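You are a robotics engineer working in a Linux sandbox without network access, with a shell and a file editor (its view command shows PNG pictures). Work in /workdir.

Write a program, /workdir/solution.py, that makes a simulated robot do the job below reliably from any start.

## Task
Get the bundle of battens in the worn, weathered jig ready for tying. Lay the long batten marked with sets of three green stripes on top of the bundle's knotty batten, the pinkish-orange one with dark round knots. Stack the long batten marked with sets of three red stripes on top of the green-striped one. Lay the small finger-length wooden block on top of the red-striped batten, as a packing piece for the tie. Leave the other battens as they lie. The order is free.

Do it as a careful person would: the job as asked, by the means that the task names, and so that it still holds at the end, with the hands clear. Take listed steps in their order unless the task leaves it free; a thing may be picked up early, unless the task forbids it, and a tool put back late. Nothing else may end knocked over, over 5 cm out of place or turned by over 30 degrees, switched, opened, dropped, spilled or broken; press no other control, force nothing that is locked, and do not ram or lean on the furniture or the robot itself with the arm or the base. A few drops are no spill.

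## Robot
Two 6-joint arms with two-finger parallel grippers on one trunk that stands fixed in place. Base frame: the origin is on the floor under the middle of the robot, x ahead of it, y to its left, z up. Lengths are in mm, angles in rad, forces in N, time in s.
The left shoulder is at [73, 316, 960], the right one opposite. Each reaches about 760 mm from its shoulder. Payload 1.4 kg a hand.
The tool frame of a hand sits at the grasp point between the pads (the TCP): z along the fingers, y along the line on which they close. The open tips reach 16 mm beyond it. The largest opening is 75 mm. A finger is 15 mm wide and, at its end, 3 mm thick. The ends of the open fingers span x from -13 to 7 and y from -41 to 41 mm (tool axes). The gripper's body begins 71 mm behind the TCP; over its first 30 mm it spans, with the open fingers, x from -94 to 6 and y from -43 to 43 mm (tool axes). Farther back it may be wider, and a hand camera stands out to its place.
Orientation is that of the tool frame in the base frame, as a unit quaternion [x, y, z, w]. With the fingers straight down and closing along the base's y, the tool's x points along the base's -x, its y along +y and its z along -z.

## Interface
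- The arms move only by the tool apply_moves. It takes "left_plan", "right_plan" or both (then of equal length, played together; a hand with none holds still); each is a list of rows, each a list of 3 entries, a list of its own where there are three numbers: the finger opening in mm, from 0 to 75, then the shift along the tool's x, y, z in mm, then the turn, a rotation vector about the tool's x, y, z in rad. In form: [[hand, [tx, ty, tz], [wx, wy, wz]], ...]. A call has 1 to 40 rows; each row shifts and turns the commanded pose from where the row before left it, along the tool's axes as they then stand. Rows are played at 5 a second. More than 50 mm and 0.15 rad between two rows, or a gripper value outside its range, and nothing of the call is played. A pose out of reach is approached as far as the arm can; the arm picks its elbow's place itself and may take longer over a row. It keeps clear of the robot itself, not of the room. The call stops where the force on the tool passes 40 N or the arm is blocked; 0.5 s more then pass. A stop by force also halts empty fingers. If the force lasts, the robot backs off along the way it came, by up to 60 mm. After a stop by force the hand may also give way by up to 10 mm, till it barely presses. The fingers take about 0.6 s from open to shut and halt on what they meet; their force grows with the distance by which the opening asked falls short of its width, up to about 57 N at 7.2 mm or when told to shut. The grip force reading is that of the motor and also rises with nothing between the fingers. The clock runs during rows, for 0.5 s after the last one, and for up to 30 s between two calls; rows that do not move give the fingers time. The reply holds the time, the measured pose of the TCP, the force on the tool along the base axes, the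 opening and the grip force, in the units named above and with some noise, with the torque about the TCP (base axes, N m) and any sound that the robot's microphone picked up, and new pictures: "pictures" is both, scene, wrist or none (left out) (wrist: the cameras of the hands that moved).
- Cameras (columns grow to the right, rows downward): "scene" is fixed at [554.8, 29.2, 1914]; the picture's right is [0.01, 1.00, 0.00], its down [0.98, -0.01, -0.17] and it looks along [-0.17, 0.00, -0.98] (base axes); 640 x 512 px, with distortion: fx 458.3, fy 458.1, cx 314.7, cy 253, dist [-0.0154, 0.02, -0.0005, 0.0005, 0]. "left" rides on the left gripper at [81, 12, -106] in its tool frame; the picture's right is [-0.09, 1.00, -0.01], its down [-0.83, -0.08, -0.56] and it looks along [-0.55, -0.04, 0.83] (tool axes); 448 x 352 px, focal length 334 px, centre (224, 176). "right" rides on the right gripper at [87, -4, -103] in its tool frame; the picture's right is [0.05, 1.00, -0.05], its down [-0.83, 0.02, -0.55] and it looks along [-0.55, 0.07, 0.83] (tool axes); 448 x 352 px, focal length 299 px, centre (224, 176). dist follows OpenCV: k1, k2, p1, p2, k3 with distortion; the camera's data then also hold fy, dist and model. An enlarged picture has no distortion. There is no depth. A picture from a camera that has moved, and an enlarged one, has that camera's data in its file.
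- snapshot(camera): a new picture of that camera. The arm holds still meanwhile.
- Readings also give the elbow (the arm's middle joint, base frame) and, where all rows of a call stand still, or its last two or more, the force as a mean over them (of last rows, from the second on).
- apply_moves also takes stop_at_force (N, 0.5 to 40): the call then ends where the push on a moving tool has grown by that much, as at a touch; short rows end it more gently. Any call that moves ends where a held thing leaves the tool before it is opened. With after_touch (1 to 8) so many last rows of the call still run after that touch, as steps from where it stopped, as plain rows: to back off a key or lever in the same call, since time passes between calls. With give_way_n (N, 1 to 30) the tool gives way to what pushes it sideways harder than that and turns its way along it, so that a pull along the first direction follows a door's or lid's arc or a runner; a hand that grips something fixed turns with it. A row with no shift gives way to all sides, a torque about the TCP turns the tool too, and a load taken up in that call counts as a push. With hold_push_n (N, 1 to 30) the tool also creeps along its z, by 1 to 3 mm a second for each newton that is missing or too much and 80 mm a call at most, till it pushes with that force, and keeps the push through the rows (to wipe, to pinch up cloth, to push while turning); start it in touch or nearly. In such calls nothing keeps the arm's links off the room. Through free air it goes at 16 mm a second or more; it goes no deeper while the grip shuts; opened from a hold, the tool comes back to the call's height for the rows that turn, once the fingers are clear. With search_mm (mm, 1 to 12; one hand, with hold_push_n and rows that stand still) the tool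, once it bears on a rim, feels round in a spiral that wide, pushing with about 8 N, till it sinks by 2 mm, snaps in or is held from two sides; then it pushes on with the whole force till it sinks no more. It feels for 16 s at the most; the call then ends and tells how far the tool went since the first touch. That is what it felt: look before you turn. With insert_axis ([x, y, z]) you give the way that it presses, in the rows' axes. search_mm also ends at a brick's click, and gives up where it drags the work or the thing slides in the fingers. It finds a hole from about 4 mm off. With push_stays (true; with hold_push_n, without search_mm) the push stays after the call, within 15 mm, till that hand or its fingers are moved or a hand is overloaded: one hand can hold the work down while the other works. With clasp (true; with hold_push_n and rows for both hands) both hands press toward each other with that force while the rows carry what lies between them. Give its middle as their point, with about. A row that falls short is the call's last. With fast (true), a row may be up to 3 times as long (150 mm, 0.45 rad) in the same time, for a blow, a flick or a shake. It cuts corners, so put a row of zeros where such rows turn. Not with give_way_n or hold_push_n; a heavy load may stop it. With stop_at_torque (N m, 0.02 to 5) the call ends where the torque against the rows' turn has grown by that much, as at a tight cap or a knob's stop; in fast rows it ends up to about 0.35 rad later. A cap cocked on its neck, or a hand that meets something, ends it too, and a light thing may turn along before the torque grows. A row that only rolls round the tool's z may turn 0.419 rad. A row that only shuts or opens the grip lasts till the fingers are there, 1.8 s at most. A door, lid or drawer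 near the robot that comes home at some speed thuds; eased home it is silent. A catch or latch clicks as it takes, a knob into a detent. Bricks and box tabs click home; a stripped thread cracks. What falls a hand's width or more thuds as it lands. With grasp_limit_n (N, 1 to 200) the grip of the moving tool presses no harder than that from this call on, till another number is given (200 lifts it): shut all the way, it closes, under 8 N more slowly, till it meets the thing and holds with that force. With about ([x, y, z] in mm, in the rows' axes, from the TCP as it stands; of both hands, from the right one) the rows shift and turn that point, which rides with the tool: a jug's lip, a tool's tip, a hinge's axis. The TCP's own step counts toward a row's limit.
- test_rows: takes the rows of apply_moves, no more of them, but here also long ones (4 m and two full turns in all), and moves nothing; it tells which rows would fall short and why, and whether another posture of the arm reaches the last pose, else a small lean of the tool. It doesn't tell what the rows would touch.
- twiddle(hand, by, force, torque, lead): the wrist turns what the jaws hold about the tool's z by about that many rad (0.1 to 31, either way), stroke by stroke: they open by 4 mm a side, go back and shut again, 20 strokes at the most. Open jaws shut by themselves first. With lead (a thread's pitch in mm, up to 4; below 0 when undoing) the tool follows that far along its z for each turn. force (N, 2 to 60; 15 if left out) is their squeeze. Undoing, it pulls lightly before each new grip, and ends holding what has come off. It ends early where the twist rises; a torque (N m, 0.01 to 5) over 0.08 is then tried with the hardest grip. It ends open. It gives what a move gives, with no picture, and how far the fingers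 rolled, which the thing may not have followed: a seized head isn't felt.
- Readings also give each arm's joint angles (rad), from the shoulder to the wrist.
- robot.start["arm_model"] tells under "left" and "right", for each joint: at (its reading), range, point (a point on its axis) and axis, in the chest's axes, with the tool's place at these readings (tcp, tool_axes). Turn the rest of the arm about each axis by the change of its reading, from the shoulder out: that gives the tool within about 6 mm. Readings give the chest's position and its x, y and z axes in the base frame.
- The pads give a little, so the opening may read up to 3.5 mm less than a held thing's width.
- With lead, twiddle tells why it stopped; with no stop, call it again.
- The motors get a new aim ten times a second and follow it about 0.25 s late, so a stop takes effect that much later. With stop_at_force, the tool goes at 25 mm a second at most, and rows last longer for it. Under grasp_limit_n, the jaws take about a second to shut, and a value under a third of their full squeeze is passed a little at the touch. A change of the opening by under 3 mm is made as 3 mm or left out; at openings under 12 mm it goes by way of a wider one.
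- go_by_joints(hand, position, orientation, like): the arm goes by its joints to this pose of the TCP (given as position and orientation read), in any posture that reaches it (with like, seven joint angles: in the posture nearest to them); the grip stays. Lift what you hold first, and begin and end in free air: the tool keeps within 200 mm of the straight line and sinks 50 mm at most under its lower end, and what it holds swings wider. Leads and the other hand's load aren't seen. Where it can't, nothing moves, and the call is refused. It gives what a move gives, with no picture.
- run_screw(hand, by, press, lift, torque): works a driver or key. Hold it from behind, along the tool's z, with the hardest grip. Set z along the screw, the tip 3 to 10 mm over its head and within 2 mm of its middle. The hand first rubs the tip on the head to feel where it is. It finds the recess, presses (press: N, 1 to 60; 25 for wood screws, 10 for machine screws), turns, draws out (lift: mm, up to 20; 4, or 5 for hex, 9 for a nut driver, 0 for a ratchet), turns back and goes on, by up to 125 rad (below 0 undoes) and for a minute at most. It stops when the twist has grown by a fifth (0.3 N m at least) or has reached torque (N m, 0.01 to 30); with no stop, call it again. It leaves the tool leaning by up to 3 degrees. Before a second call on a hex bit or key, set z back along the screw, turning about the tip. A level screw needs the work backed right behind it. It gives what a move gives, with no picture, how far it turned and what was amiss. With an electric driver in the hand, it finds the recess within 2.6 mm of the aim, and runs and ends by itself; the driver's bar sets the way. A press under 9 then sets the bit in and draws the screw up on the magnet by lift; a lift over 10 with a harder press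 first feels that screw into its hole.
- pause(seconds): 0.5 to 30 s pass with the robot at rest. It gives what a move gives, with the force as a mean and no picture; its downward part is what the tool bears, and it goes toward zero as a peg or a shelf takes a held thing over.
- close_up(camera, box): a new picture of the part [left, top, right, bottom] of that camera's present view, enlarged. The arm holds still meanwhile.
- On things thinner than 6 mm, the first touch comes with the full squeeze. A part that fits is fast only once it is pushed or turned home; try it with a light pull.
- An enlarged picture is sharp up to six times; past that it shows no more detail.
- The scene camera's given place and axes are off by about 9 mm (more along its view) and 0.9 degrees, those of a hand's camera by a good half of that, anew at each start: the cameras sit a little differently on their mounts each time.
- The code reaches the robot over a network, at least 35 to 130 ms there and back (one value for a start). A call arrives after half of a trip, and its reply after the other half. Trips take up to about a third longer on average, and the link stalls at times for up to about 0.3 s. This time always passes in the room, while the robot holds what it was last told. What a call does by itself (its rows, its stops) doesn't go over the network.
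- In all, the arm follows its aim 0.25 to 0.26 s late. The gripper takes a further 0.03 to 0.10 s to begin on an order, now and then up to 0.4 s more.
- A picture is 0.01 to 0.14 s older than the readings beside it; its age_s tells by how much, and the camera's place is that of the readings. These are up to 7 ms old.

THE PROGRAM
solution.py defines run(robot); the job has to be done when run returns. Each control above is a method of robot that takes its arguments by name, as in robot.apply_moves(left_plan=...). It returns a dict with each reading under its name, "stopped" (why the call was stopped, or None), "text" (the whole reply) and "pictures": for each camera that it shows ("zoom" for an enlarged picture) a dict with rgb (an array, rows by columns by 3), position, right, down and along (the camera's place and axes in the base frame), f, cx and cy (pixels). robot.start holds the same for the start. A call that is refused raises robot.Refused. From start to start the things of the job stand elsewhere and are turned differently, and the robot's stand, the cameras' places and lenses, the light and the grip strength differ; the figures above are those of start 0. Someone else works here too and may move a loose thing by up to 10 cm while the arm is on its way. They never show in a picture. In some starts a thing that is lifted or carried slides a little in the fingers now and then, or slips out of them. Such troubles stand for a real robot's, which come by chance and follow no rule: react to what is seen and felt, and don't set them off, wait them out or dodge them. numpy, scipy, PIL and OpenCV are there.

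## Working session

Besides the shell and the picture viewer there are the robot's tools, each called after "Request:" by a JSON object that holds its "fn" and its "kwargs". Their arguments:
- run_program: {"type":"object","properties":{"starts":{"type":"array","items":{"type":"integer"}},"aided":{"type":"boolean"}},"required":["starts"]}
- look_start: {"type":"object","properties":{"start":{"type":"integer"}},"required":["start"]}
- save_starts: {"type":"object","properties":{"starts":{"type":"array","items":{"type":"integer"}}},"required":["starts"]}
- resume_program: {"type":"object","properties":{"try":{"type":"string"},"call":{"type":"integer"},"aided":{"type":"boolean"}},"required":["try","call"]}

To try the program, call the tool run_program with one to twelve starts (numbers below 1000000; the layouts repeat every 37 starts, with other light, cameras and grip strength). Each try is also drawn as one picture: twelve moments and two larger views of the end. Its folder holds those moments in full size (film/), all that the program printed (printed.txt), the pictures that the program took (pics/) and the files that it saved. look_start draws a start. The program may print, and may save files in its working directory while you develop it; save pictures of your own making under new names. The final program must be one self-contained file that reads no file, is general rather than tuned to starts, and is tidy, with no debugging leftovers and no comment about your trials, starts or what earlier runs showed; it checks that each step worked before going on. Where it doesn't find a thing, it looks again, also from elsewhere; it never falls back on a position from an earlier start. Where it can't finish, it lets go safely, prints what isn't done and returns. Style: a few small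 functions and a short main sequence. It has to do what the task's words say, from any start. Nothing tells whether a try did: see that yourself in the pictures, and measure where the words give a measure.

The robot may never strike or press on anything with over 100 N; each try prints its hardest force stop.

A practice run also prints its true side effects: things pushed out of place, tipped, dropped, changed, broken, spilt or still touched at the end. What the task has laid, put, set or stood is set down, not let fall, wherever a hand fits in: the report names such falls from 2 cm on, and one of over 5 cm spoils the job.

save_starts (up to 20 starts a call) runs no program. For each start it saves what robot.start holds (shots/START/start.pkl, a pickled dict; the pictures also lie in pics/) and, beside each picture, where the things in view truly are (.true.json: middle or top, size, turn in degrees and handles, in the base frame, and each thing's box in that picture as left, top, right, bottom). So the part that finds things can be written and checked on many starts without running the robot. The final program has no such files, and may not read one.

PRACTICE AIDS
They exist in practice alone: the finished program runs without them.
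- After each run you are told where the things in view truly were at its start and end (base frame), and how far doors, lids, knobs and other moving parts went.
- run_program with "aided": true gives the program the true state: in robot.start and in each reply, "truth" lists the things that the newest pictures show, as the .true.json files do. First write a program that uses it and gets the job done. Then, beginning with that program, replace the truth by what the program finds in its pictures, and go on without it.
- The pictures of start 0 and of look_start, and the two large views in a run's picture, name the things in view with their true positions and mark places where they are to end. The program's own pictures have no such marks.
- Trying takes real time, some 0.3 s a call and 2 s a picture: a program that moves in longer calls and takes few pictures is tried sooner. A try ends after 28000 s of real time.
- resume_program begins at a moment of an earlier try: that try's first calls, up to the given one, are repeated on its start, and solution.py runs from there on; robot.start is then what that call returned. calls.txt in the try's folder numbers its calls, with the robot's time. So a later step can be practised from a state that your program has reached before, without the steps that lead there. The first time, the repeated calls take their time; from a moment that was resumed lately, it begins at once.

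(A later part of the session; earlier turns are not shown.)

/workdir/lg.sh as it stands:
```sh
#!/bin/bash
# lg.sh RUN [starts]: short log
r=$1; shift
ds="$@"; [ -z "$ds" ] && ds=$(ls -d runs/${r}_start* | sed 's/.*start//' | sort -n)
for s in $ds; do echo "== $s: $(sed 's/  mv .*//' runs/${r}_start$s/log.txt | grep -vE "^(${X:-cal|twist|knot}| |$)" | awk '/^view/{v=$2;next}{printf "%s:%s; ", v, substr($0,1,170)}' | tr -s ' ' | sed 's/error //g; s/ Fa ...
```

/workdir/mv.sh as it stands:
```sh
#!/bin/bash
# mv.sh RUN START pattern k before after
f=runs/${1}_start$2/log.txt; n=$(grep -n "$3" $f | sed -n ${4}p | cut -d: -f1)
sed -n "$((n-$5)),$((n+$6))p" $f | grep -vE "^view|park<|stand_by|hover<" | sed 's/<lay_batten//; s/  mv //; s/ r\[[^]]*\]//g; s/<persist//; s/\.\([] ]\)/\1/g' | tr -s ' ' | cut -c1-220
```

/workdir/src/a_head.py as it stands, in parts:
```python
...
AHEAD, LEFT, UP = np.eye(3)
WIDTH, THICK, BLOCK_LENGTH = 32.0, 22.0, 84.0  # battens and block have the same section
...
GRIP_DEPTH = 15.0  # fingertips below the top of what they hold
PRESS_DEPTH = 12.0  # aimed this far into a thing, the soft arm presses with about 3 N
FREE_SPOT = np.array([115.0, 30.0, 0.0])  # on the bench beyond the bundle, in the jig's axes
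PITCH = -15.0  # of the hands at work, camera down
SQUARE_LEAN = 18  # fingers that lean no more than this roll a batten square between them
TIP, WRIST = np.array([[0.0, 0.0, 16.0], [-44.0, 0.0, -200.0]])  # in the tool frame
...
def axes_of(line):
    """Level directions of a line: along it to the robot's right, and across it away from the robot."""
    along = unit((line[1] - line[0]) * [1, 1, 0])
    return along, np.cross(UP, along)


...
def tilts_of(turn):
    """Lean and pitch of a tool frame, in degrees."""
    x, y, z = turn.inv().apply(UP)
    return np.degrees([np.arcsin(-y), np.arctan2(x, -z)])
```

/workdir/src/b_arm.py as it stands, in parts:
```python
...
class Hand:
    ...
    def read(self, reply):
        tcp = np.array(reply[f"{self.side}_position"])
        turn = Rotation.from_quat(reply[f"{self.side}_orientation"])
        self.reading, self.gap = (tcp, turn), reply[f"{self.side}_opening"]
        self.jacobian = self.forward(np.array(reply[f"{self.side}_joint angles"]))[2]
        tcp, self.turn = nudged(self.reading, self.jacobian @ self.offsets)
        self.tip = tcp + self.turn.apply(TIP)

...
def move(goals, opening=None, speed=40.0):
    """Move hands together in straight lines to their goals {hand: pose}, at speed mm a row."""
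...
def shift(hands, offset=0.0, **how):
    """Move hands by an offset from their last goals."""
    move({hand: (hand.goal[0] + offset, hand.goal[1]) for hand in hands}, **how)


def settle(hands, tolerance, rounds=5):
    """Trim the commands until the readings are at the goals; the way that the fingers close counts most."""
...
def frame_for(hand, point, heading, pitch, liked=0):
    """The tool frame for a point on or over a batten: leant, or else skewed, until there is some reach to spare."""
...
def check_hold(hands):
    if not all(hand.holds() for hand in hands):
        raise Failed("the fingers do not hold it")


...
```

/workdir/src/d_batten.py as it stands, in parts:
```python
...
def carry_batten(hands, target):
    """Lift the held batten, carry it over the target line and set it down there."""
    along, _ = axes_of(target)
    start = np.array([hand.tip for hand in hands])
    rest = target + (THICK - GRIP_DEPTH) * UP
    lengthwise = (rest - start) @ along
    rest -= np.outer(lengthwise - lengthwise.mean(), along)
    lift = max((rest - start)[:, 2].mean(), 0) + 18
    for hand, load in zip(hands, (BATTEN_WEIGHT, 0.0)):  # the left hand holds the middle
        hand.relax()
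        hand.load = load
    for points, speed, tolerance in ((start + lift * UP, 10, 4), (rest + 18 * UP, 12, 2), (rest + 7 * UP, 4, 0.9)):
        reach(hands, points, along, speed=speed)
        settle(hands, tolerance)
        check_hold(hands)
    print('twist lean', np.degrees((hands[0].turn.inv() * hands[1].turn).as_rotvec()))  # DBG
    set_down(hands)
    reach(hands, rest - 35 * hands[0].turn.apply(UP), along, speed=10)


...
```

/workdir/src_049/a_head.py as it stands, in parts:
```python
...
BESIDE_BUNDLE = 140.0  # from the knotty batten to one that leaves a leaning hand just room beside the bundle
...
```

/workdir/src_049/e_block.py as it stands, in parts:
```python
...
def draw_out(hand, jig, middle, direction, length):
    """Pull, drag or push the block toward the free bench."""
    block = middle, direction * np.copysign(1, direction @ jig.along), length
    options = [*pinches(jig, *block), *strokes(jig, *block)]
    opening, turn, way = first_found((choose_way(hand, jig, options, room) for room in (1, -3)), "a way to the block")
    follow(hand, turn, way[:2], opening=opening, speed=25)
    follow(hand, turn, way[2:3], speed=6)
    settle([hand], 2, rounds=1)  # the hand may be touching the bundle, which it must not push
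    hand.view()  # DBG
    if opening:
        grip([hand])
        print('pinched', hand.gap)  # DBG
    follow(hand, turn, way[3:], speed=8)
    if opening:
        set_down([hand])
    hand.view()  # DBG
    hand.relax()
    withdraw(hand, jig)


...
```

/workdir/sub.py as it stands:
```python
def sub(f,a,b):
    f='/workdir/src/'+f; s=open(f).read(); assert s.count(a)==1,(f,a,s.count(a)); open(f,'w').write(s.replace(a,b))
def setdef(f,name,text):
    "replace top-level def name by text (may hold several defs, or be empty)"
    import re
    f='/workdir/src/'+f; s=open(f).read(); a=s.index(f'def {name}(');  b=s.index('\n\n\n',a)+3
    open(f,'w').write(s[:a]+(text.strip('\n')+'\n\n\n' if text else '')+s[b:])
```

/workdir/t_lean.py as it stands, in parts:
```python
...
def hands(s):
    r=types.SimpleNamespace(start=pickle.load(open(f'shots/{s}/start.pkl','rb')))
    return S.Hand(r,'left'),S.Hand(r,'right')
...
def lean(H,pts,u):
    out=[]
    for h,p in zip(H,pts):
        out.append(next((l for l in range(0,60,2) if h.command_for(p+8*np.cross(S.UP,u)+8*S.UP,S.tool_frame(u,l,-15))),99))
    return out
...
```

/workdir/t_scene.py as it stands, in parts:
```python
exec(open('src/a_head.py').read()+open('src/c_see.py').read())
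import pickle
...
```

View /workdir/runs/050_start391/film.png

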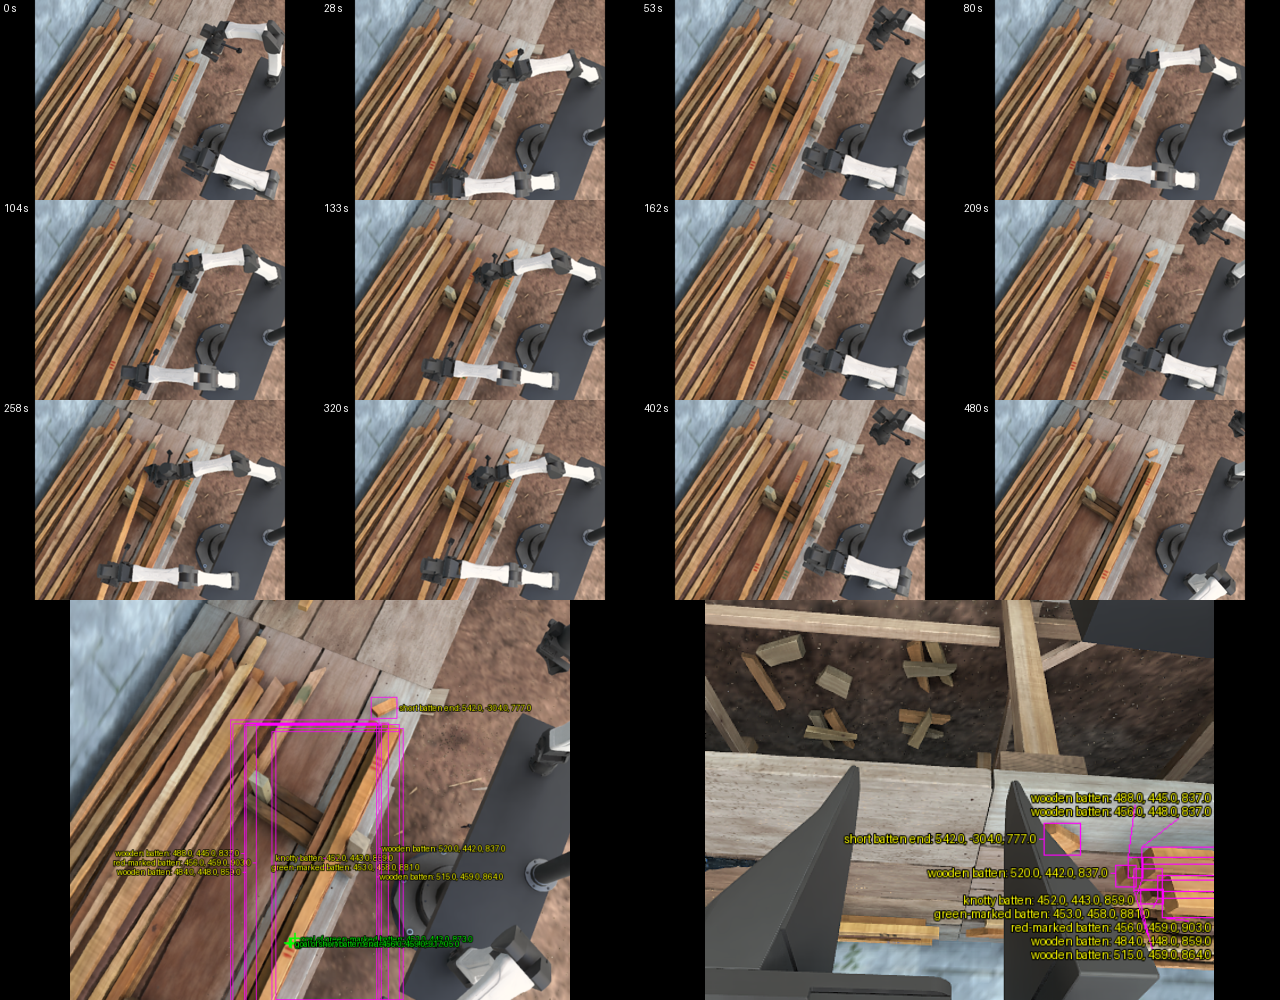

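```bash
cd /workdir && X='cal|knot|gap |way|seat|block|relook' N=3000 ./lg.sh 050 391 | cut -c1150-; f=runs/050_start391/log.txt; n=$(grep -n "error red" $f | head -1 | cut -d: -f1); sed -n "$n,\$p" $f | grep -vE "^view|park<|stand_by|hover<" | sed 's/<lay_batten//; s/  mv //; s/<persist//; s/\.\([] ]\)/\1/g' | tr -s ' ' | cut -c1-230 | head -90
```

```text
 7 (right hand): the held thing left the tool; the commanded pose is now the measured one; 69:lay_batten: a move was stopped: stopped in row 7 (right hand): the held thing left the tool; the commanded pose is now the measured one; 69:resync left [ 6.4 1.8 -12.7]; 75:red [151.6 167.6] [-65.4 -66.9]; 75:gaps [31.9, 35.8]; 75:lay_batten: a hand is held up; 75:Not done: red-striped batten on the green one; block on the red one; 
error red [176.8 205.9] [-64.3 -65.9]
take_batten | l [627 507 864] e[ 0.7 -0.6 10.4] r[ 0.3 -0.7 0.1] t[0 0 0] ln-24 g51.8 | r [671 -33 859] e[-2.4 -1.2 -9.2] r[-0.6 0.8 0.2] t[0 0 0] ln-42 g51.8
shift<settle<take_batten | l [627 507 864] e[-0.5 -1.1 -0.7] r[ 0.1 0.2 -0.1] t[-1 0 -7] ln-24 g51.8 | r [671 -33 859] e[-1.2 -1 -8 ] r[-0.4 0.7 0.1] t[2 1 6] ln-42 g51.8
shift<settle<take_batten | l [627 507 864] e[-0.7 -0.6 -0.7] r[ 0.1 0.2 -0 ] t[-0 1 -7] ln-24 g51.8 | r [671 -33 859] e[-0.7 -0.8 -3.8] r[-0.2 0.4 -0.3] t[ 3 2 12] ln-42 g51.8
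shift<settle<take_batten | l [627 507 864] e[ 0.6 0.7 -0.5] r[-0.1 0.1 -0 ] t[ 0 2 -6] ln-24 g51.8 | r [671 -33 859] e[1.9 0.6 3.9] r[ 0.2 -0.7 -0.1] t[ 3 2 15] ln-42 g51.8
shift<settle<take_batten | l [627 507 864] e[ 0.5 0.5 -0.5] r[-0.1 0.1 -0 ] t[-0 1 -6] ln-24 g51.8 | r [671 -33 859] e[0 0.1 2.1] r[0.2 0.1 0 ] t[ 2 2 12] ln-42 g51.8
take_batten | l [640 517 834] e[-1.9 -1.8 -0.7] r[-0.1 0.3 0 ] t[-0 1 -6] ln-24 g51.8 | r [692 -22 835] e[ 1 0.9 18.6] r[ 0.9 -1.4 -0 ] t[ 2 2 12] ln-42 g51.8
shift<settle<take_batten | l [640 517 834] e[0.4 0.4 1.1] r[ 0.2 -0.1 0.1] t[ 1 2 -6] ln-24 g51.8 | r [692 -22 835] e[0.4 1.4 4.1] r[ 0.3 -0.4 0 ] t[ 1 1 -1] ln-42 g51.8
shift<settle<take_batten | l [640 517 834] e[0.4 0.3 1.1] r[ 0.2 -0.1 0.1] t[ 1 2 -6] ln-24 g51.8 | r [692 -22 835] e[-0.2 0.5 1.5] r[ 0.2 0 -0.2] t[ 1 0 -4] ln-42 g51.8
shift<grip<take_batten | l [640 517 834] e[ 0.4 0 -0 ] r[-0.1 -0.1 -0.3] t[ 1 2 -6] ln-24 g37.5
shift<grip<take_batten | r [692 -22 835] e[ 4.3 2.4 13.9] r[ 0.1 -1.9 0 ] t[ 1 0 -4] ln-42 g0.0
lay_batten: the fingers do not hold it
shift<let_go<park | l [640 517 809] e[-0.1 0.8 23.7] r[-0.7 -0.9 1.1] t[ 1 2 -6] ln-24 g37.5
error red [176.4 227.5] [-64.4 -66.2]
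take_batten | l [627 508 863] e[ 0.6 -1.4 9.7] r[ 0.5 -0.6 -0.2] t[0 0 0] ln-24 g51.5 | r [691 -30 857] e[ -3.1 -1.5 -11.5] r[-0.4 1.1 0.1] t[0 0 0] ln-48 g52.1
shift<settle<take_batten | l [627 508 863] e[0.8 0.1 3.5] r[ 0.4 -0.1 -0.1] t[-0 1 -7] ln-24 g51.5 | r [691 -30 857] e[-2.3 -1.1 -7.5] r[-0.2 0.7 0.2] t[2 1 8] ln-48 g52.1
shift<settle<take_batten | l [627 508 863] e[-0.2 -0 -0.7] r[-0.1 0.1 -0.2] t[-1 1 -9] ln-24 g51.5 | r [691 -30 857] e[-1.3 -0.2 -4.1] r[-0.4 0.5 0.1] t[ 4 2 13] ln-48 g52.1
shift<settle<take_batten | l [627 508 863] e[-0.2 -0.1 -0.7] r[-0.1 0.1 -0.2] t[-1 1 -9] ln-24 g51.5 | r [691 -30 857] e[1.1 0.7 0.6] r[-0.1 0.1 0.2] t[ 5 2 15] ln-48 g52.1
take_batten | l [639 519 833] e[-2.1 -0.7 -2.5] r[-0.3 0.6 0 ] t[-1 1 -9] ln-24 g51.5 | r [714 -18 835] e[ 0.4 1.3 17 ] r[ 0.5 -1 0.1] t[ 5 2 15] ln-48 g52.1
shift<settle<take_batten | l [639 519 833] e[ 0.8 0.5 -0.9] r[-0.1 0.1 -0 ] t[ 1 1 -7] ln-24 g51.5 | r [714 -18 835] e[ 2.8 2.6 10.2] r[ 0.5 -1 0.1] t[4 1 3] ln-48 g52.1
shift<settle<take_batten | l [639 519 833] e[ 1.4 0.5 -2.6] r[ 0.1 -0.2 0 ] t[-0 1 -6] ln-24 g51.5 | r [714 -18 835] e[0.3 0.6 0.5] r[-0 -0.1 0.1] t[ 3 -1 -4] ln-48 g52.1
shift<grip<take_batten | l [639 519 833] e[ 1.8 0.6 -2.4] r[ 0.1 -0.3 -0 ] t[-0 1 -6] ln-24 g37.5
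stopped in row 2 (right hand): the held thing left the tool; the commanded pose is now the measured oneshift<grip<take_batten | r [714 -18 835] e[ 0.8 4.8 16.5] r[ 0.4 -1.2 -0.1] t[0 0 0] ln-48 g0.0
lay_batten: a move was stopped: stopped in row 2 (right hand): the held thing left the tool; the commanded pose is now the measured one
shift<let_go<park | l [639 519 808] e[-4.4 -0.9 21.3] r[-0.3 0.3 0.6] t[-0 1 -6] ln-24 g37.5
resync left [-1.2 -3.8 9.1]
error red [171 231] [-64.7 -67 ]
take_batten | l [623 508 864] e[ 1.9 -3.2 8.3] r[-0 -0.8 0 ] t[0 0 0] ln-22 g52.1 | r [694 -30 855] e[-0.4 -0.4 -3.7] r[-0.1 0.7 0.3] t[0 0 0] ln-50 g51.8
shift<settle<take_batten | l [623 508 864] e[ 0.2 -1.7 4.7] r[-0 -0.3 -0.1] t[-1 2 -6] ln-22 g52.1 | r [694 -30 855] e[-1.5 -1.3 -7.5] r[-0.3 0.4 0.2] t[0 0 3] ln-50 g51.8
shift<settle<take_batten | l [623 508 864] e[0.3 0.3 2.8] r[ 0 -0.4 0.1] t[-1 3 -9] ln-22 g52.1 | r [694 -30 855] e[-1.7 -1.4 -7 ] r[-0.3 0.6 -0.1] t[1 1 8] ln-50 g51.8
shift<settle<take_batten | l [623 508 864] e[-0.7 0.2 -2.9] r[-0.1 0.3 -0.3] t[ -2 3 -11] ln-22 g52.1 | r [694 -30 855] e[-0.8 -0.8 -3.2] r[-0.1 0.2 -0 ] t[ 2 2 13] ln-50 g51.8
shift<settle<take_batten | l [623 508 864] e[ 0.4 0.3 -1.5] r[ 0 0.2 -0.3] t[-1 3 -9] ln-22 g52.1 | r [694 -30 855] e[-0.6 -0.7 -2.9] r[-0.1 0.2 -0 ] t[ 3 3 15] ln-50 g51.8
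shift<settle<take_batten | l [623 508 864] e[ 0.6 -0 -1.4] r[-0.1 0.1 -0.1] t[-1 3 -8] ln-22 g52.1 | r [694 -30 855] e[2.1 1.6 3.3] r[ 0.3 -0.5 -0 ] t[ 3 3 15] ln-50 g51.8
take_batten | l [634 518 833] e[-0.8 -2 -0.3] r[-0.2 0.3 0.2] t[-1 3 -8] ln-22 g52.1 | r [717 -18 834] e[-0.4 0.8 15 ] r[ 0.4 -0.7 0 ] t[ 3 3 15] ln-50 g51.8
shift<settle<take_batten | l [634 518 833] e[-0.4 -0.6 -7 ] r[-0 0.4 -0.2] t[-1 4 -8] ln-22 g52.1 | r [717 -18 834] e[ 2.1 2 10.4] r[ 0.5 -0.9 -0 ] t[4 3 4] ln-50 g51.8
shift<settle<take_batten | l [634 518 833] e[0.9 0.6 1.4] r[ 0.1 -0.1 -0.1] t[-1 5 -3] ln-22 g52.1 | r [717 -18 834] e[2.1 1.5 4.8] r[ 0.5 -0.7 -0.1] t[ 2 1 -3] ln-50 g51.8
shift<settle<take_batten | l [634 518 833] e[ 0.4 1.4 -1.2] r[ 0.2 0 -0 ] t[-1 4 -4] ln-22 g52.1 | r [717 -18 834] e[1.1 0.3 1.4] r[-0.1 -0.4 -0.1] t[ 1 0 -6] ln-50 g51.8
shift<grip<take_batten | l [634 518 833] e[-1.1 0.9 -2.2] r[-0 0.3 -0.1] t[-1 4 -4] ln-22 g36.1
shift<grip<take_batten | r [717 -18 834] e[1.4 0.8 1 ] r[-0.2 -0.5 -0.1] t[ 1 0 -6] ln-50 g37.5
gaps [36.1, 37.5]
reach<carry_batten | l [633 519 914] e[ 0.4 -2.1 -38.4] r[-3.3 1.8 4 ] t[0 0 0] ln-28 g35.8 | r [719 -17 919] e[ -2.4 -1.1 -10.6] r[-5 0.1 3 ] t[0 0 0] ln-56 g37.8
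shift<settle<carry_batten | l [633 519 914] e[ -0.6 0.7 -21.9] r[-3.1 1.5 4 ] t[-0 1 15] ln-28 g34.2 | r [719 -17 919] e[ 1.6 -0.1 6.3] r[-5.1 -1.9 2.2] t[2 1 7] ln-56 g38.1
shift<settle<carry_batten | l [633 519 914] e[ -1.2 -0.4 -16.3] r[-3 1.5 3.9] t[ 0 1 15] ln-28 g33.9 | r [719 -17 919] e[ 1.5 -0 9 ] r[-4.8 -2.5 2.1] t[1 1 3] ln-56 g38.1
shift<settle<carry_batten | l [633 519 914] e[ -1.6 -2.5 -12.5] r[-3.3 2.1 3.4] t[ 1 1 15] ln-28 g33.6 | r [719 -17 919] e[1.6 0.3 8.9] r[-4.8 -2.8 1.9] t[-1 1 -3] ln-56 g38.4
shift<settle<carry_batten | l [633 519 914] e[ -1.3 -3.6 -11 ] r[-3.3 2.1 3 ] t[ 2 3 15] ln-28 g33.6 | r [719 -17 919] e[1.4 0.6 7.1] r[-4.6 -3 1.7] t[-2 1 -9] ln-56 g38.4
shift<settle<carry_batten | l [633 519 914] e[ -1.3 -3.6 -11 ] r[-3.3 2.1 3 ] t[ 3 6 15] ln-28 g33.6 | r [719 -17 919] e[1.4 0.6 7.1] r[-4.6 -3 1.7] t[ -3 0 -14] ln-56 g38.4
lay_batten: a place is out of reach
shift<let_go<park | l [633 519 889] e[-5.3 3.2 -0.3] r[-1.9 3 2.9] t[ 3 6 15] ln-28 g33.3 | r [719 -17 894] e[-1.6 3 1.3] r[-2.8 -2.2 1.4] t[ -3 0 -14] ln-56 g38.4
shift<let_go<park | l [633 519 864] e[-5.9 3.3 2 ] r[-1.6 2.9 2.8] t[ 3 6 15] ln-28 g33.3 | r [719 -17 869] e[-2.2 3.5 0.1] r[-2.6 -1.9 1.4] t[ -3 0 -14] ln-56 g38.4
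shift<let_go<park | l [633 519 839] e[-6.1 3.7 10.9] r[-1.1 2.5 2.4] t[ 3 6 15] ln-28 g33.0 | r [719 -17 844] e[-2.8 3.7 -5 ] r[-1.9 -1.5 1 ] t[ -3 0 -14] ln-56 g38.1
shift<let_go<park | l [633 519 814] e[ 0.6 5.2 26.5] r[-1.2 0.3 2.8] t[ 3 6 15] ln-28 g33.0 | r [719 -17 819] e[ 0.3 5.3 18.7] r[-2.1 -3 1.1] t[ -3 0 -14] ln-56 g38.1
shift<let_go<park | l [633 519 789] e[ 0.7 5.7 48.9] r[-1.2 -0.2 2.8] t[ 3 6 15] ln-28 g33.0
error red [175.1 224.6] [-64.6 -65.5]
take_batten | l [626 518 863] e[ 2 -4.3 7.9] r[-0 -0.6 -0.1] t[0 0 0] ln-24 g52.1 | r [687 -20 857] e[-2.4 -0.4 -7.1] r[-0.1 1 0.3] t[0 0 0] ln-48 g52.1
shift<settle<take_batten | l [626 518 863] e[ 1.2 -1.2 3.1] r[-0.1 -0.3 0 ] t[-1 3 -6] ln-24 g52.1 | r [687 -20 857] e[-2 -0.5 -6.9] r[-0.2 0.8 0.2] t[2 0 5] ln-48 g52.1
shift<settle<take_batten | l [626 518 863] e[ 0.7 -0 2.1] r[-0.1 -0.4 0.1] t[-2 4 -8] ln-24 g52.1 | r [687 -20 857] e[-0 -0.4 -1.8] r[-0.1 0.2 0.1] t[ 3 1 10] ln-48 g52.1
shift<settle<take_batten | l [626 518 863] e[-0 0.1 -0.1] r[-0 0 0.1] t[-3 4 -9] ln-24 g52.1 | r [687 -20 857] e[-0.1 -0.1 -1.7] r[-0.1 0.2 0.1] t[ 3 1 11] ln-48 g52.1
take_batten | l [638 529 833] e[-3.3 -2.6 -2.1] r[-0.3 0.8 0.1] t[-3 4 -9] ln-24 g52.1 | r [710 -8 835] e[ 1 2 17.7] r[ 0.6 -1.4 0.2] t[ 3 1 11] ln-48 g52.1
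shift<settle<take_batten | l [638 529 833] e[1.9 1.6 0.5] r[ 0.3 -0.3 -0.1] t[-0 6 -8] ln-24 g52.1 | r [710 -8 835] e[1.6 1.1 9.7] r[ 0.3 -0.9 -0.1] t[ 2 -0 -1] ln-48 g52.1
shift<settle<take_batten | l [638 529 833] e[ 0.3 0.7 -2.6] r[-0.1 0.1 -0.2] t[-2 5 -8] ln-24 g52.1 | r [710 -8 835] e[0.4 0.4 1.8] r[-0.1 -0.3 -0.1] t[ 1 -1 -8] ln-48 g52.1
shift<grip<take_batten | l [638 529 833] e[ 1.6 0.9 -2 ] r[ 0 -0.4 -0.2] t[-2 5 -8] ln-24 g37.5
stopped in row 2 (right hand): the force on the tool passed its limit at 51 N (the readings are from after the stop); the commanded pose is now the measured oneshift<grip<take_batten | r [710 -8 835] e[-5.2 0.1 18.6] r[-2 -0.1 -1.
lay_batten: a move was stopped: stopped in row 2 (right hand): the force on the tool passed its limit at 51 N (the readings are from after the stop); the commanded pose is now the measured one
shift<let_go<park | l [638 529 808] e[-3.3 -0.1 21.7] r[-0.4 0.2 0.5] t[-2 5 -8] ln-24 g37.5
resync right [ 3.7 -2 -12 ]
error red [168.4 229.2] [-64.4 -66.1]
take_batten | l [620 517 864] e[ 1 -4.2 11.5] r[-0.2 -1.1 0.8] t[0 0 0] ln-22 g52.1 | r [692 -20 856] e[ 0.5 -1.1 -3.7] r[-0.3 0.7 0.5] t[0 0 0] ln-50 g52.1
shift<settle<take_batten | l [620 517 864] e[ 0.3 -1.3 2.2] r[-0 -0 0.1] t[-1 3 -8] ln-22 g52.1 | r [692 -20 856] e[-0.3 -0.9 -5 ] r[ 0 0.3 -0.1] t[-0 1 3] ln-50 g52.1
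shift<settle<take_batten | l [620 517 864] e[ 0.2 -0.6 2.1] r[-0 -0 0.1] t[ -1 4 -10] ln-22 g52.1 | r [692 -20 856] e[-0.7 -0.4 -5.1] r[-0.1 0.4 -0 ] t[-0 1 6] ln-50 g52.1
shift<settle<take_batten | l [620 517 864] e[ 0.5 -0.5 2.2] r[-0 -0 0.2] t[ -1 4 -11] ln-22 g52.1 | r [692 -20 856] e[-0.1 -0.1 0.9] r[ 0.2 -0 -0.1] t[ 0 2 10] ln-50 g52.1
shift<settle<take_batten | l [620 517 864] e[ 1.1 -0 1.6] r[ 0.1 -0.3 -0.3] t[ -1 5 -13] ln-22 g52.1 | r [692 -20 856] e[ 0 -0.1 0.8] r[ 0.2 -0 -0.1] t[0 2 9] ln-50 g52.1
shift<settle<take_batten | l [620 517 864] e[-0.4 -0.7 -4.4] r[-0.2 0.4 -0.3] t[ -2 5 -14] ln-22 g52.1 | r [692 -20 856] e[ 0 -0.3 0.9] r[ 0 -0.1 -0.2] t[0 2 9] ln-50 g52.1
take_batten | l [631 528 833] e[-1.6 -1.2 -2.7] r[-0 0.5 -0.1] t[ -2 5 -14] ln-22 g52.1 | r [715 -8 835] e[-0.3 1.1 16.3] r[ 0.3 -0.8 0 ] t[0 2 9] ln-50 g52.1
shift<settle<take_batten | l [631 528 833] e[ 0.9 -0.4 -2.3] r[ 0.1 -0 -0.1] t[ -1 6 -12] ln-22 g52.1 | r [715 -8 835] e[2.5 1.3 7.9] r[ 0.3 -0.7 -0.1] t[ 1 1 -3] ln-50 g52.1
shift<settle<take_batten | l [631 528 833] e[1.4 0.8 0.4] r[ 0.1 -0.2 -0.1] t[ -2 6 -10] ln-22 g52.1 | r [715 -8 835] e[0.9 1.7 2.5] r[ 0.1 -0.3 0 ] t[-1 0 -8] ln-50 g52.1
shift<settle<take_batten | l [631 528 833] e[-2.4 0.2 -7.4] r[-0.4 0.6 0 ] t[ -3 5 -11] ln-22 g52.1 | r [715 -8 835] e[-1.5 0.5 -3.1] r[-0.3 0.4 -0.1] t[ -2 -1 -10] ln-50 g52.1
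shift<settle<take_batten | l [631 528 833] e[-2.1 -0.5 -6.8] r[-0.4 0.6 0 ] t[-1 5 -5] ln-22 g52.1 | r [715 -8 835] e[-0 -0.1 -0.6] r[-0.2 0 -0.2] t[-1 -1 -8] ln-50 g52.1
shift<settle<take_batten | l [631 528 833] e[-0.2 -0.4 -2.2] r[-0.2 0.2 -0.1] t[ 0 5 -1] ln-22 g52.1 | r [715 -8 835] e[-0 -0.1 -0.6] r[-0.2 0 -0.2] t[-1 -1 -8] ln-50 g52.1
shift<grip<take_batten | l [631 528 833] e[0.9 0.4 0.5] r[-0 -0.4 -0 ] t[ 0 5 -1] ln-22 g37.2
shift<grip<take_batten | r [715 -8 835] e[1.8 0.1 0.5] r[-0.9 -1.1 0.3] t[-1 -1 -8] ln-50 g33.6
gaps [37.2, 33.6]
reach<carry_batten | l [632 528 916] e[ -7.6 -0.1 -17.8] r[-1.8 2.4 5.3] t[0 0 0] ln-30 g37.8 | r [717 -8 917] e[ -0.3 0.7 -13.6] r[-3.9 0.2 1.9] t[0 0 0] ln-58 g30.5
shift<settle<carry_batten | l [632 528 916] e[-7.3 -1.2 3.7] r[-1.6 2.1 4.5] t[ 5 0 12] ln-30 g37.8 | r [717 -8 917] e[ 0.3 1.1 -4 ] r[-3.2 -0.3 1.3] t[ 0 -1 9] ln-58 g30.2
shift<settle<carry_batten | l [632 528 916] e[-5.5 -1.9 6.8] r[-1.6 1.7 4.2] t[10 1 10] ln-30 g37.8 | r [717 -8 917] e[-0.1 0.3 -0.3] r[-3.1 -0.9 1.3] t[ 0 -1 12] ln-58 g30.2
shift<settle<carry_batten | l [632 528 916] e[-5.1 -1.1 4.1] r[-1.7 1.6 4.3] t[10 2 5] ln-30 g38.1 | r [717 -8 917] e[-0.2 0.5 -0.3] r[-3.2 -0.9 1.2] t[ 0 -2 12] ln-58 g30.2
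shift<settle<carry_batten | l [632 528 916] e[-4.9 -0.6 2 ] r[-1.8 1.5 4.3] t[10 3 2] ln-30 g38.1 | r [717 -8 917] e[-0.5 0.5 -0 ] r[-3.4 -0.9 1.3] t[ 0 -2 13] ln-58 g30.2
stopped in row 7 (right hand): the held thing left the tool; the commanded pose is now the measured onereach<carry_batten | l [463 474 915] e[131.8 40.3 -28.7] r[ -1.1 -19 1.3] t[0 0 0] ln-2 g31.9 | r [485 -64 918] e[204 47.9 0.3]
lay_batten: a move was stopped: stopped in row 7 (right hand): the held thing left the tool; the commanded pose is now the measured one
shift<let_go<park | l [595 514 862] e[ 0.3 -3.6 0.4] r[-1 -0.1 0.1] t[0 0 0] ln-21 g31.9
shift<let_go<park | l [595 514 837] e[ 3 -3 7.9] r[-1.2 -0.5 0.2] t[0 0 0] ln-21 g31.9
```

```bash
cd /workdir && for v in 047 049; do echo "=== $v"; sed -n '/^def take_batten/,$p' src_$v/d_batten.py | grep -v DBG | sed '/^def survey/,/^$/d'; done; X='cal|knot|gap |way|seat|block|relook|twist|error green' N=600 ./lg.sh 049
```

```text
=== 047
def take_batten(hands, line):
    """Slide the fingers down on both sides of a batten, no wider open than it needs, and grip."""
    along, _ = axes_of(line)
    middles = line - THICK / 2 * UP
    turn = frame_for(hands, middles, along)
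    pointing, lean = turn.apply(UP), abs(tilts_of(turn)[0])
    sine, cosine = np.sin(np.radians(lean)), np.cos(np.radians(lean))
    reach(hands, middles - (THICK + WIDTH / 2 * sine) * pointing, along, turn=turn, speed=15,
          opening=WIDTH * cosine + THICK * sine + 12)
    settle(hands, 1.5)
    reach(hands, middles + (GRIP_DEPTH - THICK / 2 + max(lean - 18, 0) / 2) * pointing, along, turn=turn, speed=8)
    settle(hands, 2.0)
    grip(hands)


def carry_batten(hands, target):
    """Lift the held batten, carry it over the target line and set it down there."""
    along, _ = axes_of(target)
    start = np.array([hand.tip for hand in hands])
    rest = target + (THICK - GRIP_DEPTH) * UP
    lengthwise = (rest - start) @ along
    rest -= np.outer(lengthwise - lengthwise.mean(), along)
    lift = max((rest - start)[:, 2].mean(), 0) + 18
    for hand, load in zip(hands, (BATTEN_WEIGHT, 0.0)):  # the left hand holds the middle
        hand.relax()
        hand.load = load
    for points, speed, tolerance in ((start + lift * UP, 10, 4), (rest + 18 * UP, 12, 2), (rest + 7 * UP, 4, 0.9)):
        reach(hands, points, along, speed=speed)
        settle(hands, tolerance)
        check_hold(hands)
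    set_down(hands)
    reach(hands, rest - 35 * hands[0].turn.apply(UP), along, speed=10)



def lay_batten(hands, colour, target):
    """Find a batten and lay it on the target line until it is seen to lie there.

    One that the hands must lean far out for does not sit square in them, so it is first laid nearer.
    """
    _, across = axes_of(target)
    line = measure_batten(hands, colour, search_batten(hands, colour, target[:, 2].mean()), (80, 45))
    aim = target.copy()
    for _ in range(ATTEMPTS):
        aside, above = ((line - target - THICK * UP) @ np.c_[across, UP]).T
        if np.abs(aside).max() < 3 and np.abs(above).max() < 9:
            return line
        if np.abs(aside).max() < 10:
            aim -= np.outer(aside / 2, across)
        far_out = aside.max() > 160 and tilts_of(frame_for(hands, line, axes_of(line)[0]))[0] > 19
        take_batten(hands, line)
        place = target + 143 * across + np.outer(above, UP) if far_out else aim
        carry_batten(hands, place)
        line = measure_batten(hands, colour, place + THICK * UP, (45,))
    raise Failed(f"the {colour}-striped batten does not lie in its place")


=== 049
== 40: 37:gaps [31.8, 31.8]; 45:red [137.4 129.6] [-65.7 -68.3]; 45:lay_batten: a hand is held up; 51:red [142.7 137.8] [-66.2 -68.2]; 51:lay_batten: a hand is held up; 57:red [146.4 143.6] [-65.9 -68. ]; 57:lay_batten: a hand is held up; 64:red [150.4 150.1] [-65.6 -68.6]; 64:gaps [38.2, 38.2]; 66:red [-3.4 -6.5] [-0.4 -0.9]; 66:gaps [31.8, 32.0]; 68:red [-0.2 -0.7] [-0.5 -0.9]; 77:The block lies near the red-striped batten's end, where the left hand cannot take it on.; 
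== 347: 38:gaps [32.0, 32.0]; 40:gaps [32.0, 32.0]; 48:red [148.4 174.4] [-65.4 -67.1]; 48:gaps [32.0, 32.0]; 50:red [ 2.6 -1.5] [-0.7 -0.6]; 58:pinched 31.3; 
== 351: 37:gaps [31.9, 31.9]; 39:gaps [31.9, 31.9]; 47:red [155.7 172.2] [-66. -62.8]; 47:gaps [31.9, 31.9]; 49:red [-1. -3.5] [-0.7 0. ]; 49:gaps [31.9, 31.9]; 51:red [-2.1 -3.8] [-0.8 -0.7]; 51:gaps [31.9, 31.9]; 53:red [1.5 1.6] [-0.3 -0.5]; 66:place_block: the block was not found; 78:place_block: the block was not found; 90:place_block: the block was not found; 102:place_block: the block was not found; 114:place_block: the block was not found; 126:place_block: the block was not found; 126:Not done: block on the red one; 
== 354: 40:gaps [31.9, 31.9]; 49:red [174.2 212. ] [-62.8 -66.2]; 51:red [136.8 127.3] [-63.5 -65.6]; 51:lay_batten: a hand is held up; 57:red [136.2 127.6] [-64.2 -66.5]; 57:lay_batten: a hand is held up; 63:red [137. 129.7] [-64.2 -66.3]; 63:lay_batten: a hand is held up; 69:red [137.4 131.8] [-63.7 -66.6]; 69:gaps [31.9, 32.1]; 71:red [ 0.5 -3. ] [-0.4 -0.4]; 71:gaps [31.9, 32.1]; 73:red [-0.2 -3. ] [-0.4 -0.5]; 
== 361: 37:gaps [31.7, 32.0]; 39:gaps [31.7, 32.0]; 47:red [201.6 192.1] [-65.8 -66.2]; 47:gaps [31.7, 31.7]; 49:red [ 1. -4.] [-0.7 -0.4]; 49:gaps [31.7, 32.0]; 51:red [ 0. -2.5] [-0.6 -0.4]; 
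== 364: 37:gaps [31.7, 32.0]; 39:gaps [32.0, 32.0]; 47:red [172.6 199.5] [-64.4 -70.2]; 47:lay_batten: a hand is held up; 53:red [139.5 128.7] [-65.2 -68.2]; 53:gaps [31.7, 32.5]; 55:red [ 0.5 -3. ] [-0.3 -0.7]; 55:gaps [32.0, 32.0]; 57:red [-2.2 -2. ] [-0.4 -1. ]; 63:pinched 33.8; 
== 368: 37:gaps [31.8, 31.9]; 45:red [198.9 160.1] [-64.3 -68.4]; 45:lay_batten: a hand is held up; 51:red [198.6 164.6] [-64.5 -68.2]; 51:lay_batten: a hand is held up; 57:red [158.6 135.2] [-66. -67.9]; 57:lay_batten: a hand is held up; 63:red [159.3 139. ] [-66. -67.8]; 63:lay_batten: a hand is held up; 69:red [157.1 140.7] [-65.5 -67.8]; 69:lay_batten: a hand is held up; 75:red [149. 130.4] [-66.6 -67.7]; 75:lay_batten: a hand is held up; 75:Not done: red-striped batten on the green one; block on the red one; 
== 391: 37:gaps [31.9, 32.2]; 45:red [175. 209.4] [-62.7 -65.2]; 47:red [134.4 124.5] [-63.9 -65.2]; 47:lay_batten: a hand is held up; 53:red [133.2 126.2] [-64.2 -65.6]; 53:gaps [31.9, 31.9]; 55:red [-0. -3.] [ 0. -0.2]; 
```

```bash
cd /workdir && diff src_047/d_batten.py src_049/d_batten.py; diff src_047/b_arm.py src_049/b_arm.py; diff src_047/b_arm.py src/b_arm.py; ./mv.sh 048 354 "error red" 1 0 22
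```

```text
142,145c142,149
< def take_batten(hands, line):
<     """Slide the fingers down on both sides of a batten, no wider open than it needs, and grip."""
<     along, _ = axes_of(line)
<     middles = line - THICK / 2 * UP
---
> def holds_on(line):
>     """Where the hands hold the batten on a line: the left one at its middle, the right one near its end."""
>     return line + np.outer([0, 80], axes_of(line)[0]) - THICK / 2 * UP
> 
> 
> def straddle(hands, line):
>     """Slide the fingers down on both sides of a batten, no wider open than it needs. Gives their lean."""
>     (along, _), middles = axes_of(line), holds_on(line)
154c158,166
<     grip(hands)
---
>     return lean
> 
> 
> def drag_batten(hands, target):
>     """Draw the straddled batten to the target line without squeezing it, and take the fingers off it."""
>     (along, _), points = axes_of(target), holds_on(target) - 7 * UP
>     reach(hands, points, along, opening=np.hypot(WIDTH, THICK) + 3, speed=8)
>     settle(hands, 3, rounds=2)
>     reach(hands, points - 40 * hands[0].turn.apply(UP), along, speed=10)
158c170
<     """Lift the held batten, carry it over the target line and set it down there."""
---
>     """Grip and lift the straddled batten, carry it over the target line and set it down there."""
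159a172,173
>     grip(hands)
>     print('gaps', [hand.gap for hand in hands])  # DBG
161c175
<     rest = target + (THICK - GRIP_DEPTH) * UP
---
>     rest = holds_on(target) + (THICK / 2 - GRIP_DEPTH) * UP
185,186c199,200
< def lay_batten(hands, colour, target):
<     """Find a batten and lay it on the target line until it is seen to lie there.
---
> def lay_batten(hands, colour, base):
>     """Find a batten and lay it on the base line until it is seen to lie there. Gives its line.
188c202
<     One that the hands must lean far out for does not sit square in them, so it is first laid nearer.
---
>     One that the hands must lean far out for could roll over in their grip, so it is first dragged nearer.
190,192c204,206
<     _, across = axes_of(target)
<     line = measure_batten(hands, colour, search_batten(hands, colour, target[:, 2].mean()), (80, 45))
<     aim = target.copy()
---
>     _, across = axes_of(base)
>     line = measure_batten(hands, colour, search_batten(hands, colour, base[:, 2].mean()), (80, 45))
>     aim = base + THICK * UP
194c208
<         aside, above = ((line - target - THICK * UP) @ np.c_[across, UP]).T
---
>         aside, above = ((line - base - THICK * UP) @ np.c_[across, UP]).T
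200,205c214,220
<         far_out = aside.max() > 160 and tilts_of(frame_for(hands, line, axes_of(line)[0]))[0] > 19
<         take_batten(hands, line)
<         print('gaps', [hand.gap for hand in hands], far_out)  # DBG
<         place = target + 143 * across + np.outer(above, UP) if far_out else aim
<         carry_batten(hands, place)
<         line = measure_batten(hands, colour, place + THICK * UP, (45,))
---
>         if straddle(hands, line) > 19 and aside.max() > BESIDE_BUNDLE + 12:
>             line += np.outer(BESIDE_BUNDLE - aside, across)
>             drag_batten(hands, line)
>         else:
>             line = aim
>             carry_batten(hands, line)
>         line = measure_batten(hands, colour, line, (45,))
106a107,108
>         if f"{hand.side} hand out of reach" in reply["text"]:  # the next rows go on from the turn that it got to
>             hand.commanded = hand.commanded[0], hand.reading[1]
106a107,108
>         if f"{hand.side} hand out of reach" in reply["text"]:  # the next rows go on from the turn that it got to
>             hand.commanded = hand.commanded[0], hand.reading[1]
133,135c135,138
< def frame_for(hands, points, heading, pitch=PITCH):
<     """The tool frame for points on or over a batten: leant, or else skewed, until there is some reach to spare."""
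<     for skew, lean in itertools.product(range(0, 25, 6), sorted(range(-34, 60, 2), key=abs)):
---
> def frame_for(hand, point, heading, pitch, liked=0):
>     """The tool frame for a point on or over a batten: leant, or else skewed, until there is some reach to spare."""
>     leans = sorted(range(-34, 60, 2), key=lambda lean: abs(lean - liked))
>     for skew, lean in itertools.product(range(0, 25, 6), leans):
137,138c140
<         spares = 8 * (AHEAD + UP), turn.apply(20 * UP), -8 * AHEAD
<         if all(hand.command_for(point + spare, turn) for spare in spares for hand, point in zip(hands, points)):
---
>         if all(hand.command_for(point + spare, turn) for spare in (8 * (AHEAD + UP), turn.apply(20 * UP), -8 * AHEAD)):
143,146c145,153
< def reach(hands, points, heading, pitch=PITCH, turn=None, **how):
<     """Bring the fingertips to points on or over a batten."""
<     turn = frame_for(hands, points, heading, pitch) if turn is None else turn
<     move({hand: (point, turn) for hand, point in zip(hands, points)}, **how)
---
> def poses_for(hands, points, heading, pitch=PITCH):
>     """Goals at points on or over a batten. The hands lean alike, unless one of them has to lean far."""
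>     leans = [tilts_of(frame_for(hand, point, heading, pitch))[0] for hand, point in zip(hands, points)]
>     liked = min(max(leans, key=abs), SQUARE_LEAN)
>     return {hand: (point, frame_for(hand, point, heading, pitch, liked)) for hand, point in zip(hands, points)}
> 
> 
> def reach(hands, points, heading, pitch=PITCH, **how):
>     move(poses_for(hands, points, heading, pitch), **how)
183,185c190,192
< def grip(hands):
<     shift(hands, opening=0)
<     check_hold(hands)
---
> def grip(hand):
>     shift([hand], opening=0)
>     check_hold([hand])
error red [175.2 210.2] [-63.6 -66.6]
reach<take_batten | l [620 506 870] e[3.4 0.7 6.2] t[0 0 0] ln-42 g50.8 | r [671 -32 867] e[ 1.2 -1.9 0.4] t[0 0 0] ln-42 g50.8
shift<settle<take_batten | l [620 506 870] e[0.6 0.1 1 ] t[-2 -1 -4] ln-42 g50.8 | r [671 -32 867] e[-1 -1.9 -4.4] t[-1 1 -0] ln-42 g50.8
shift<settle<take_batten | l [620 506 870] e[ 0.7 -0.5 0.4] t[-3 -1 -5] ln-42 g50.8 | r [671 -32 867] e[-0.4 -0.8 -4.1] t[-0 3 3] ln-42 g50.8
shift<settle<take_batten | l [620 506 870] e[ 0.5 -0.1 0.5] t[-3 -0 -5] ln-42 g50.8 | r [671 -32 867] e[-0.8 -1.1 -4.6] t[0 3 6] ln-42 g50.8
shift<settle<take_batten | l [620 506 870] e[0.1 0.8 0.4] t[-4 -0 -6] ln-42 g50.8 | r [671 -32 867] e[-0.5 -0.2 -0.7] t[1 4 9] ln-42 g50.8
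reach<take_batten | l [650 521 835] e[-1.8 -1.4 -2.1] t[-4 -0 -6] ln-42 g50.8 | r [701 -17 832] e[-0.7 2.5 13.2] t[1 4 9] ln-42 g50.8
shift<settle<take_batten | l [650 521 835] e[0.5 0.4 1.7] t[-2 1 -4] ln-42 g50.8 | r [701 -17 832] e[-0.7 0.9 2.9] t[ 1 2 -0] ln-42 g50.8
shift<grip<take_batten | l [650 521 835] e[0.5 0.4 1.7] t[-2 1 -4] ln-42 g37.8 | r [701 -17 832] e[1.1 2.3 6.8] t[ 1 2 -0] ln-42 g37.8
gaps [37.8, 37.8] True
reach<carry_batten | l [650 522 858] e[ 0.1 1.9 -13.7] t[0 0 0] ln-48 g37.8 | r [703 -15 860] e[ -6.3 -0.3 -19.3] t[0 0 0] ln-48 g37.8
shift<settle<carry_batten | l [650 522 858] e[ 1.2 1.4 -2.9] t[-0 -1 10] ln-48 g37.5 | r [703 -15 860] e[-3.9 -1.2 -8.3] t[ 4 0 14] ln-48 g37.8
shift<settle<carry_batten | l [650 522 858] e[2.3 2 4.2] t[-1 -2 12] ln-48 g37.5 | r [703 -15 860] e[-2.6 0.3 3.8] t[ 7 1 15] ln-48 g37.8
shift<settle<carry_batten | l [650 522 858] e[2.7 1.5 4.2] t[-2 -4 9] ln-48 g37.5 | r [703 -15 860] e[-1.2 1 3.6] t[ 9 1 12] ln-48 g37.8
shift<settle<carry_batten | l [650 522 858] e[1 0.8 1.2] t[-4 -5 6] ln-48 g37.5 | r [703 -15 860] e[-0.9 1 1.7] t[10 0 10] ln-48 g37.8
reach<carry_batten | l [609 481 861] e[-4.2 -0.1 -5 ] t[-4 -5 6] ln-26 g37.3 | r [625 -56 858] e[ 2.7 -0.8 -3.6] t[10 0 10] ln-26 g37.3
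shift<settle<carry_batten | l [609 481 861] e[-1.8 0.6 3.4] t[-1 -5 9] ln-26 g37.0 | r [625 -56 858] e[ 2.2 0.1 -0.9] t[ 8 1 12] ln-26 g37.0
stopped in row 4 (right hand): the held thing left the tool; the commanded pose is now the measured onereach<carry_batten | l [609 481 850] e[-8.2 -0.5 4.6] t[0 0 0] ln-26 g21.9 | r [625 -56 847] e[2.4 0.6 4.8] t[0 0 0] 
lay_batten: a move was stopped: stopped in row 4 (right hand): the held thing left the tool; the commanded pose is now the measured one
shift<let_go<park | l [601 481 829] e[ 9.3 1.6 24.3] t[0 0 0] ln-25 g21.9 | r [628 -56 827] e[ 3.3 0.3 24 ] t[0 0 0] ln-26 g21.9
```

```bash
cd /workdir && cp -r src src_050 && cat > ed.py <<'EOF'
from sub import *
setdef('b_arm.py','poses_for','''
def frames_for(hands, points, heading, pitch=PITCH):
    """Such frames for all of these hands. They lean alike, unless one of them has to lean far."""
    leans = [tilts_of(frame_for(hand, point, heading, pitch))[0] for hand, point in zip(hands, points)]
    liked = min(max(leans, key=abs), SQUARE_LEAN)
    return [frame_for(hand, point, heading, pitch, liked) for hand, point in zip(hands, points)]
''')
setdef('b_arm.py','reach','''
def reach(hands, points, heading, pitch=PITCH, **how):
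    """Bring the fingertips to points on or over a batten."""
    move(dict(zip(hands, zip(points, frames_for(hands, points, heading, pitch)))), **how)
''')
setdef('b_arm.py','grip','''
def grip(hands):
    shift(hands, opening=0)
    check_hold(hands)
''')
s=open('/workdir/src/e_block.py').read(); assert s.count('grip(hand)')==2; open('/workdir/src/e_block.py','w').write(s.replace('grip(hand)','grip([hand])'))
setdef('d_batten.py','take_batten','''
def straddle(hands, line, deep):
    """Hold the fingers, no wider open than need be, just before a batten or deep beside it. Gives the larger lean."""
    middles = line - THICK / 2 * UP
    turns = frames_for(hands, middles, axes_of(line)[0])
    leans = np.abs([tilts_of(turn)[0] for turn in turns])
    depths = GRIP_DEPTH - THICK / 2 + (leans - SQUARE_LEAN).clip(0) / 2 if deep else -THICK - leans / 4
    tips = middles + [turn.apply(depth * UP) for turn, depth in zip(turns, depths)]
    move(dict(zip(hands, zip(tips, turns))), opening=WIDTH + 12 + min(leans.max() / 4, 7), speed=8 if deep else 15)
    settle(hands, 2 if deep else 1.5)
    return leans.max()


def take_batten(hands, line, nearer):
    """Grip a batten. Fingers that lean far could roll it over, so those first draw it loosely to the nearer line."""
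    straddle(hands, line, deep=False)
    if straddle(hands, line, deep=True) > SQUARE_LEAN:
        straddle(hands, nearer, deep=True)
    grip(hands)
''')
sub('d_batten.py','        take_batten(hands, line)\n','        take_batten(hands, line, line - np.outer((aside - BESIDE_BUNDLE).clip(0), across))\n')
sub('d_batten.py',"print('gaps', [hand.gap for hand in hands])","print('gaps', [hand.gap for hand in hands], [round(tilts_of(hand.turn)[0]) for hand in hands])")
sub('d_batten.py',"    print('twist lean', np.degrees((hands[0].turn.inv() * hands[1].turn).as_rotvec()))  # DBG\n","")
sub('a_head.py','FREE_SPOT =','BESIDE_BUNDLE = 150.0  # this far from the knotty batten, there is just room for leaning fingers round another\nFREE_SPOT =')
sub('a_head.py','SQUARE_LEAN = 18  # fingers that lean no more than this roll a batten square between them','SQUARE_LEAN = 18  # fingers that lean no more than this still hold a batten nearly square')
EOF
python ed.py && ./build.sh && sed -n '/^def straddle/,/^def carry/p' solution.py | tail -12
```

```text
1024 solution.py
    return leans.max()


def take_batten(hands, line, nearer):
    """Grip a batten. Fingers that lean far could roll it over, so those first draw it loosely to the nearer line."""
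    straddle(hands, line, deep=False)
    if straddle(hands, line, deep=True) > SQUARE_LEAN:
        straddle(hands, nearer, deep=True)
    grip(hands)


def carry_batten(hands, target):
```

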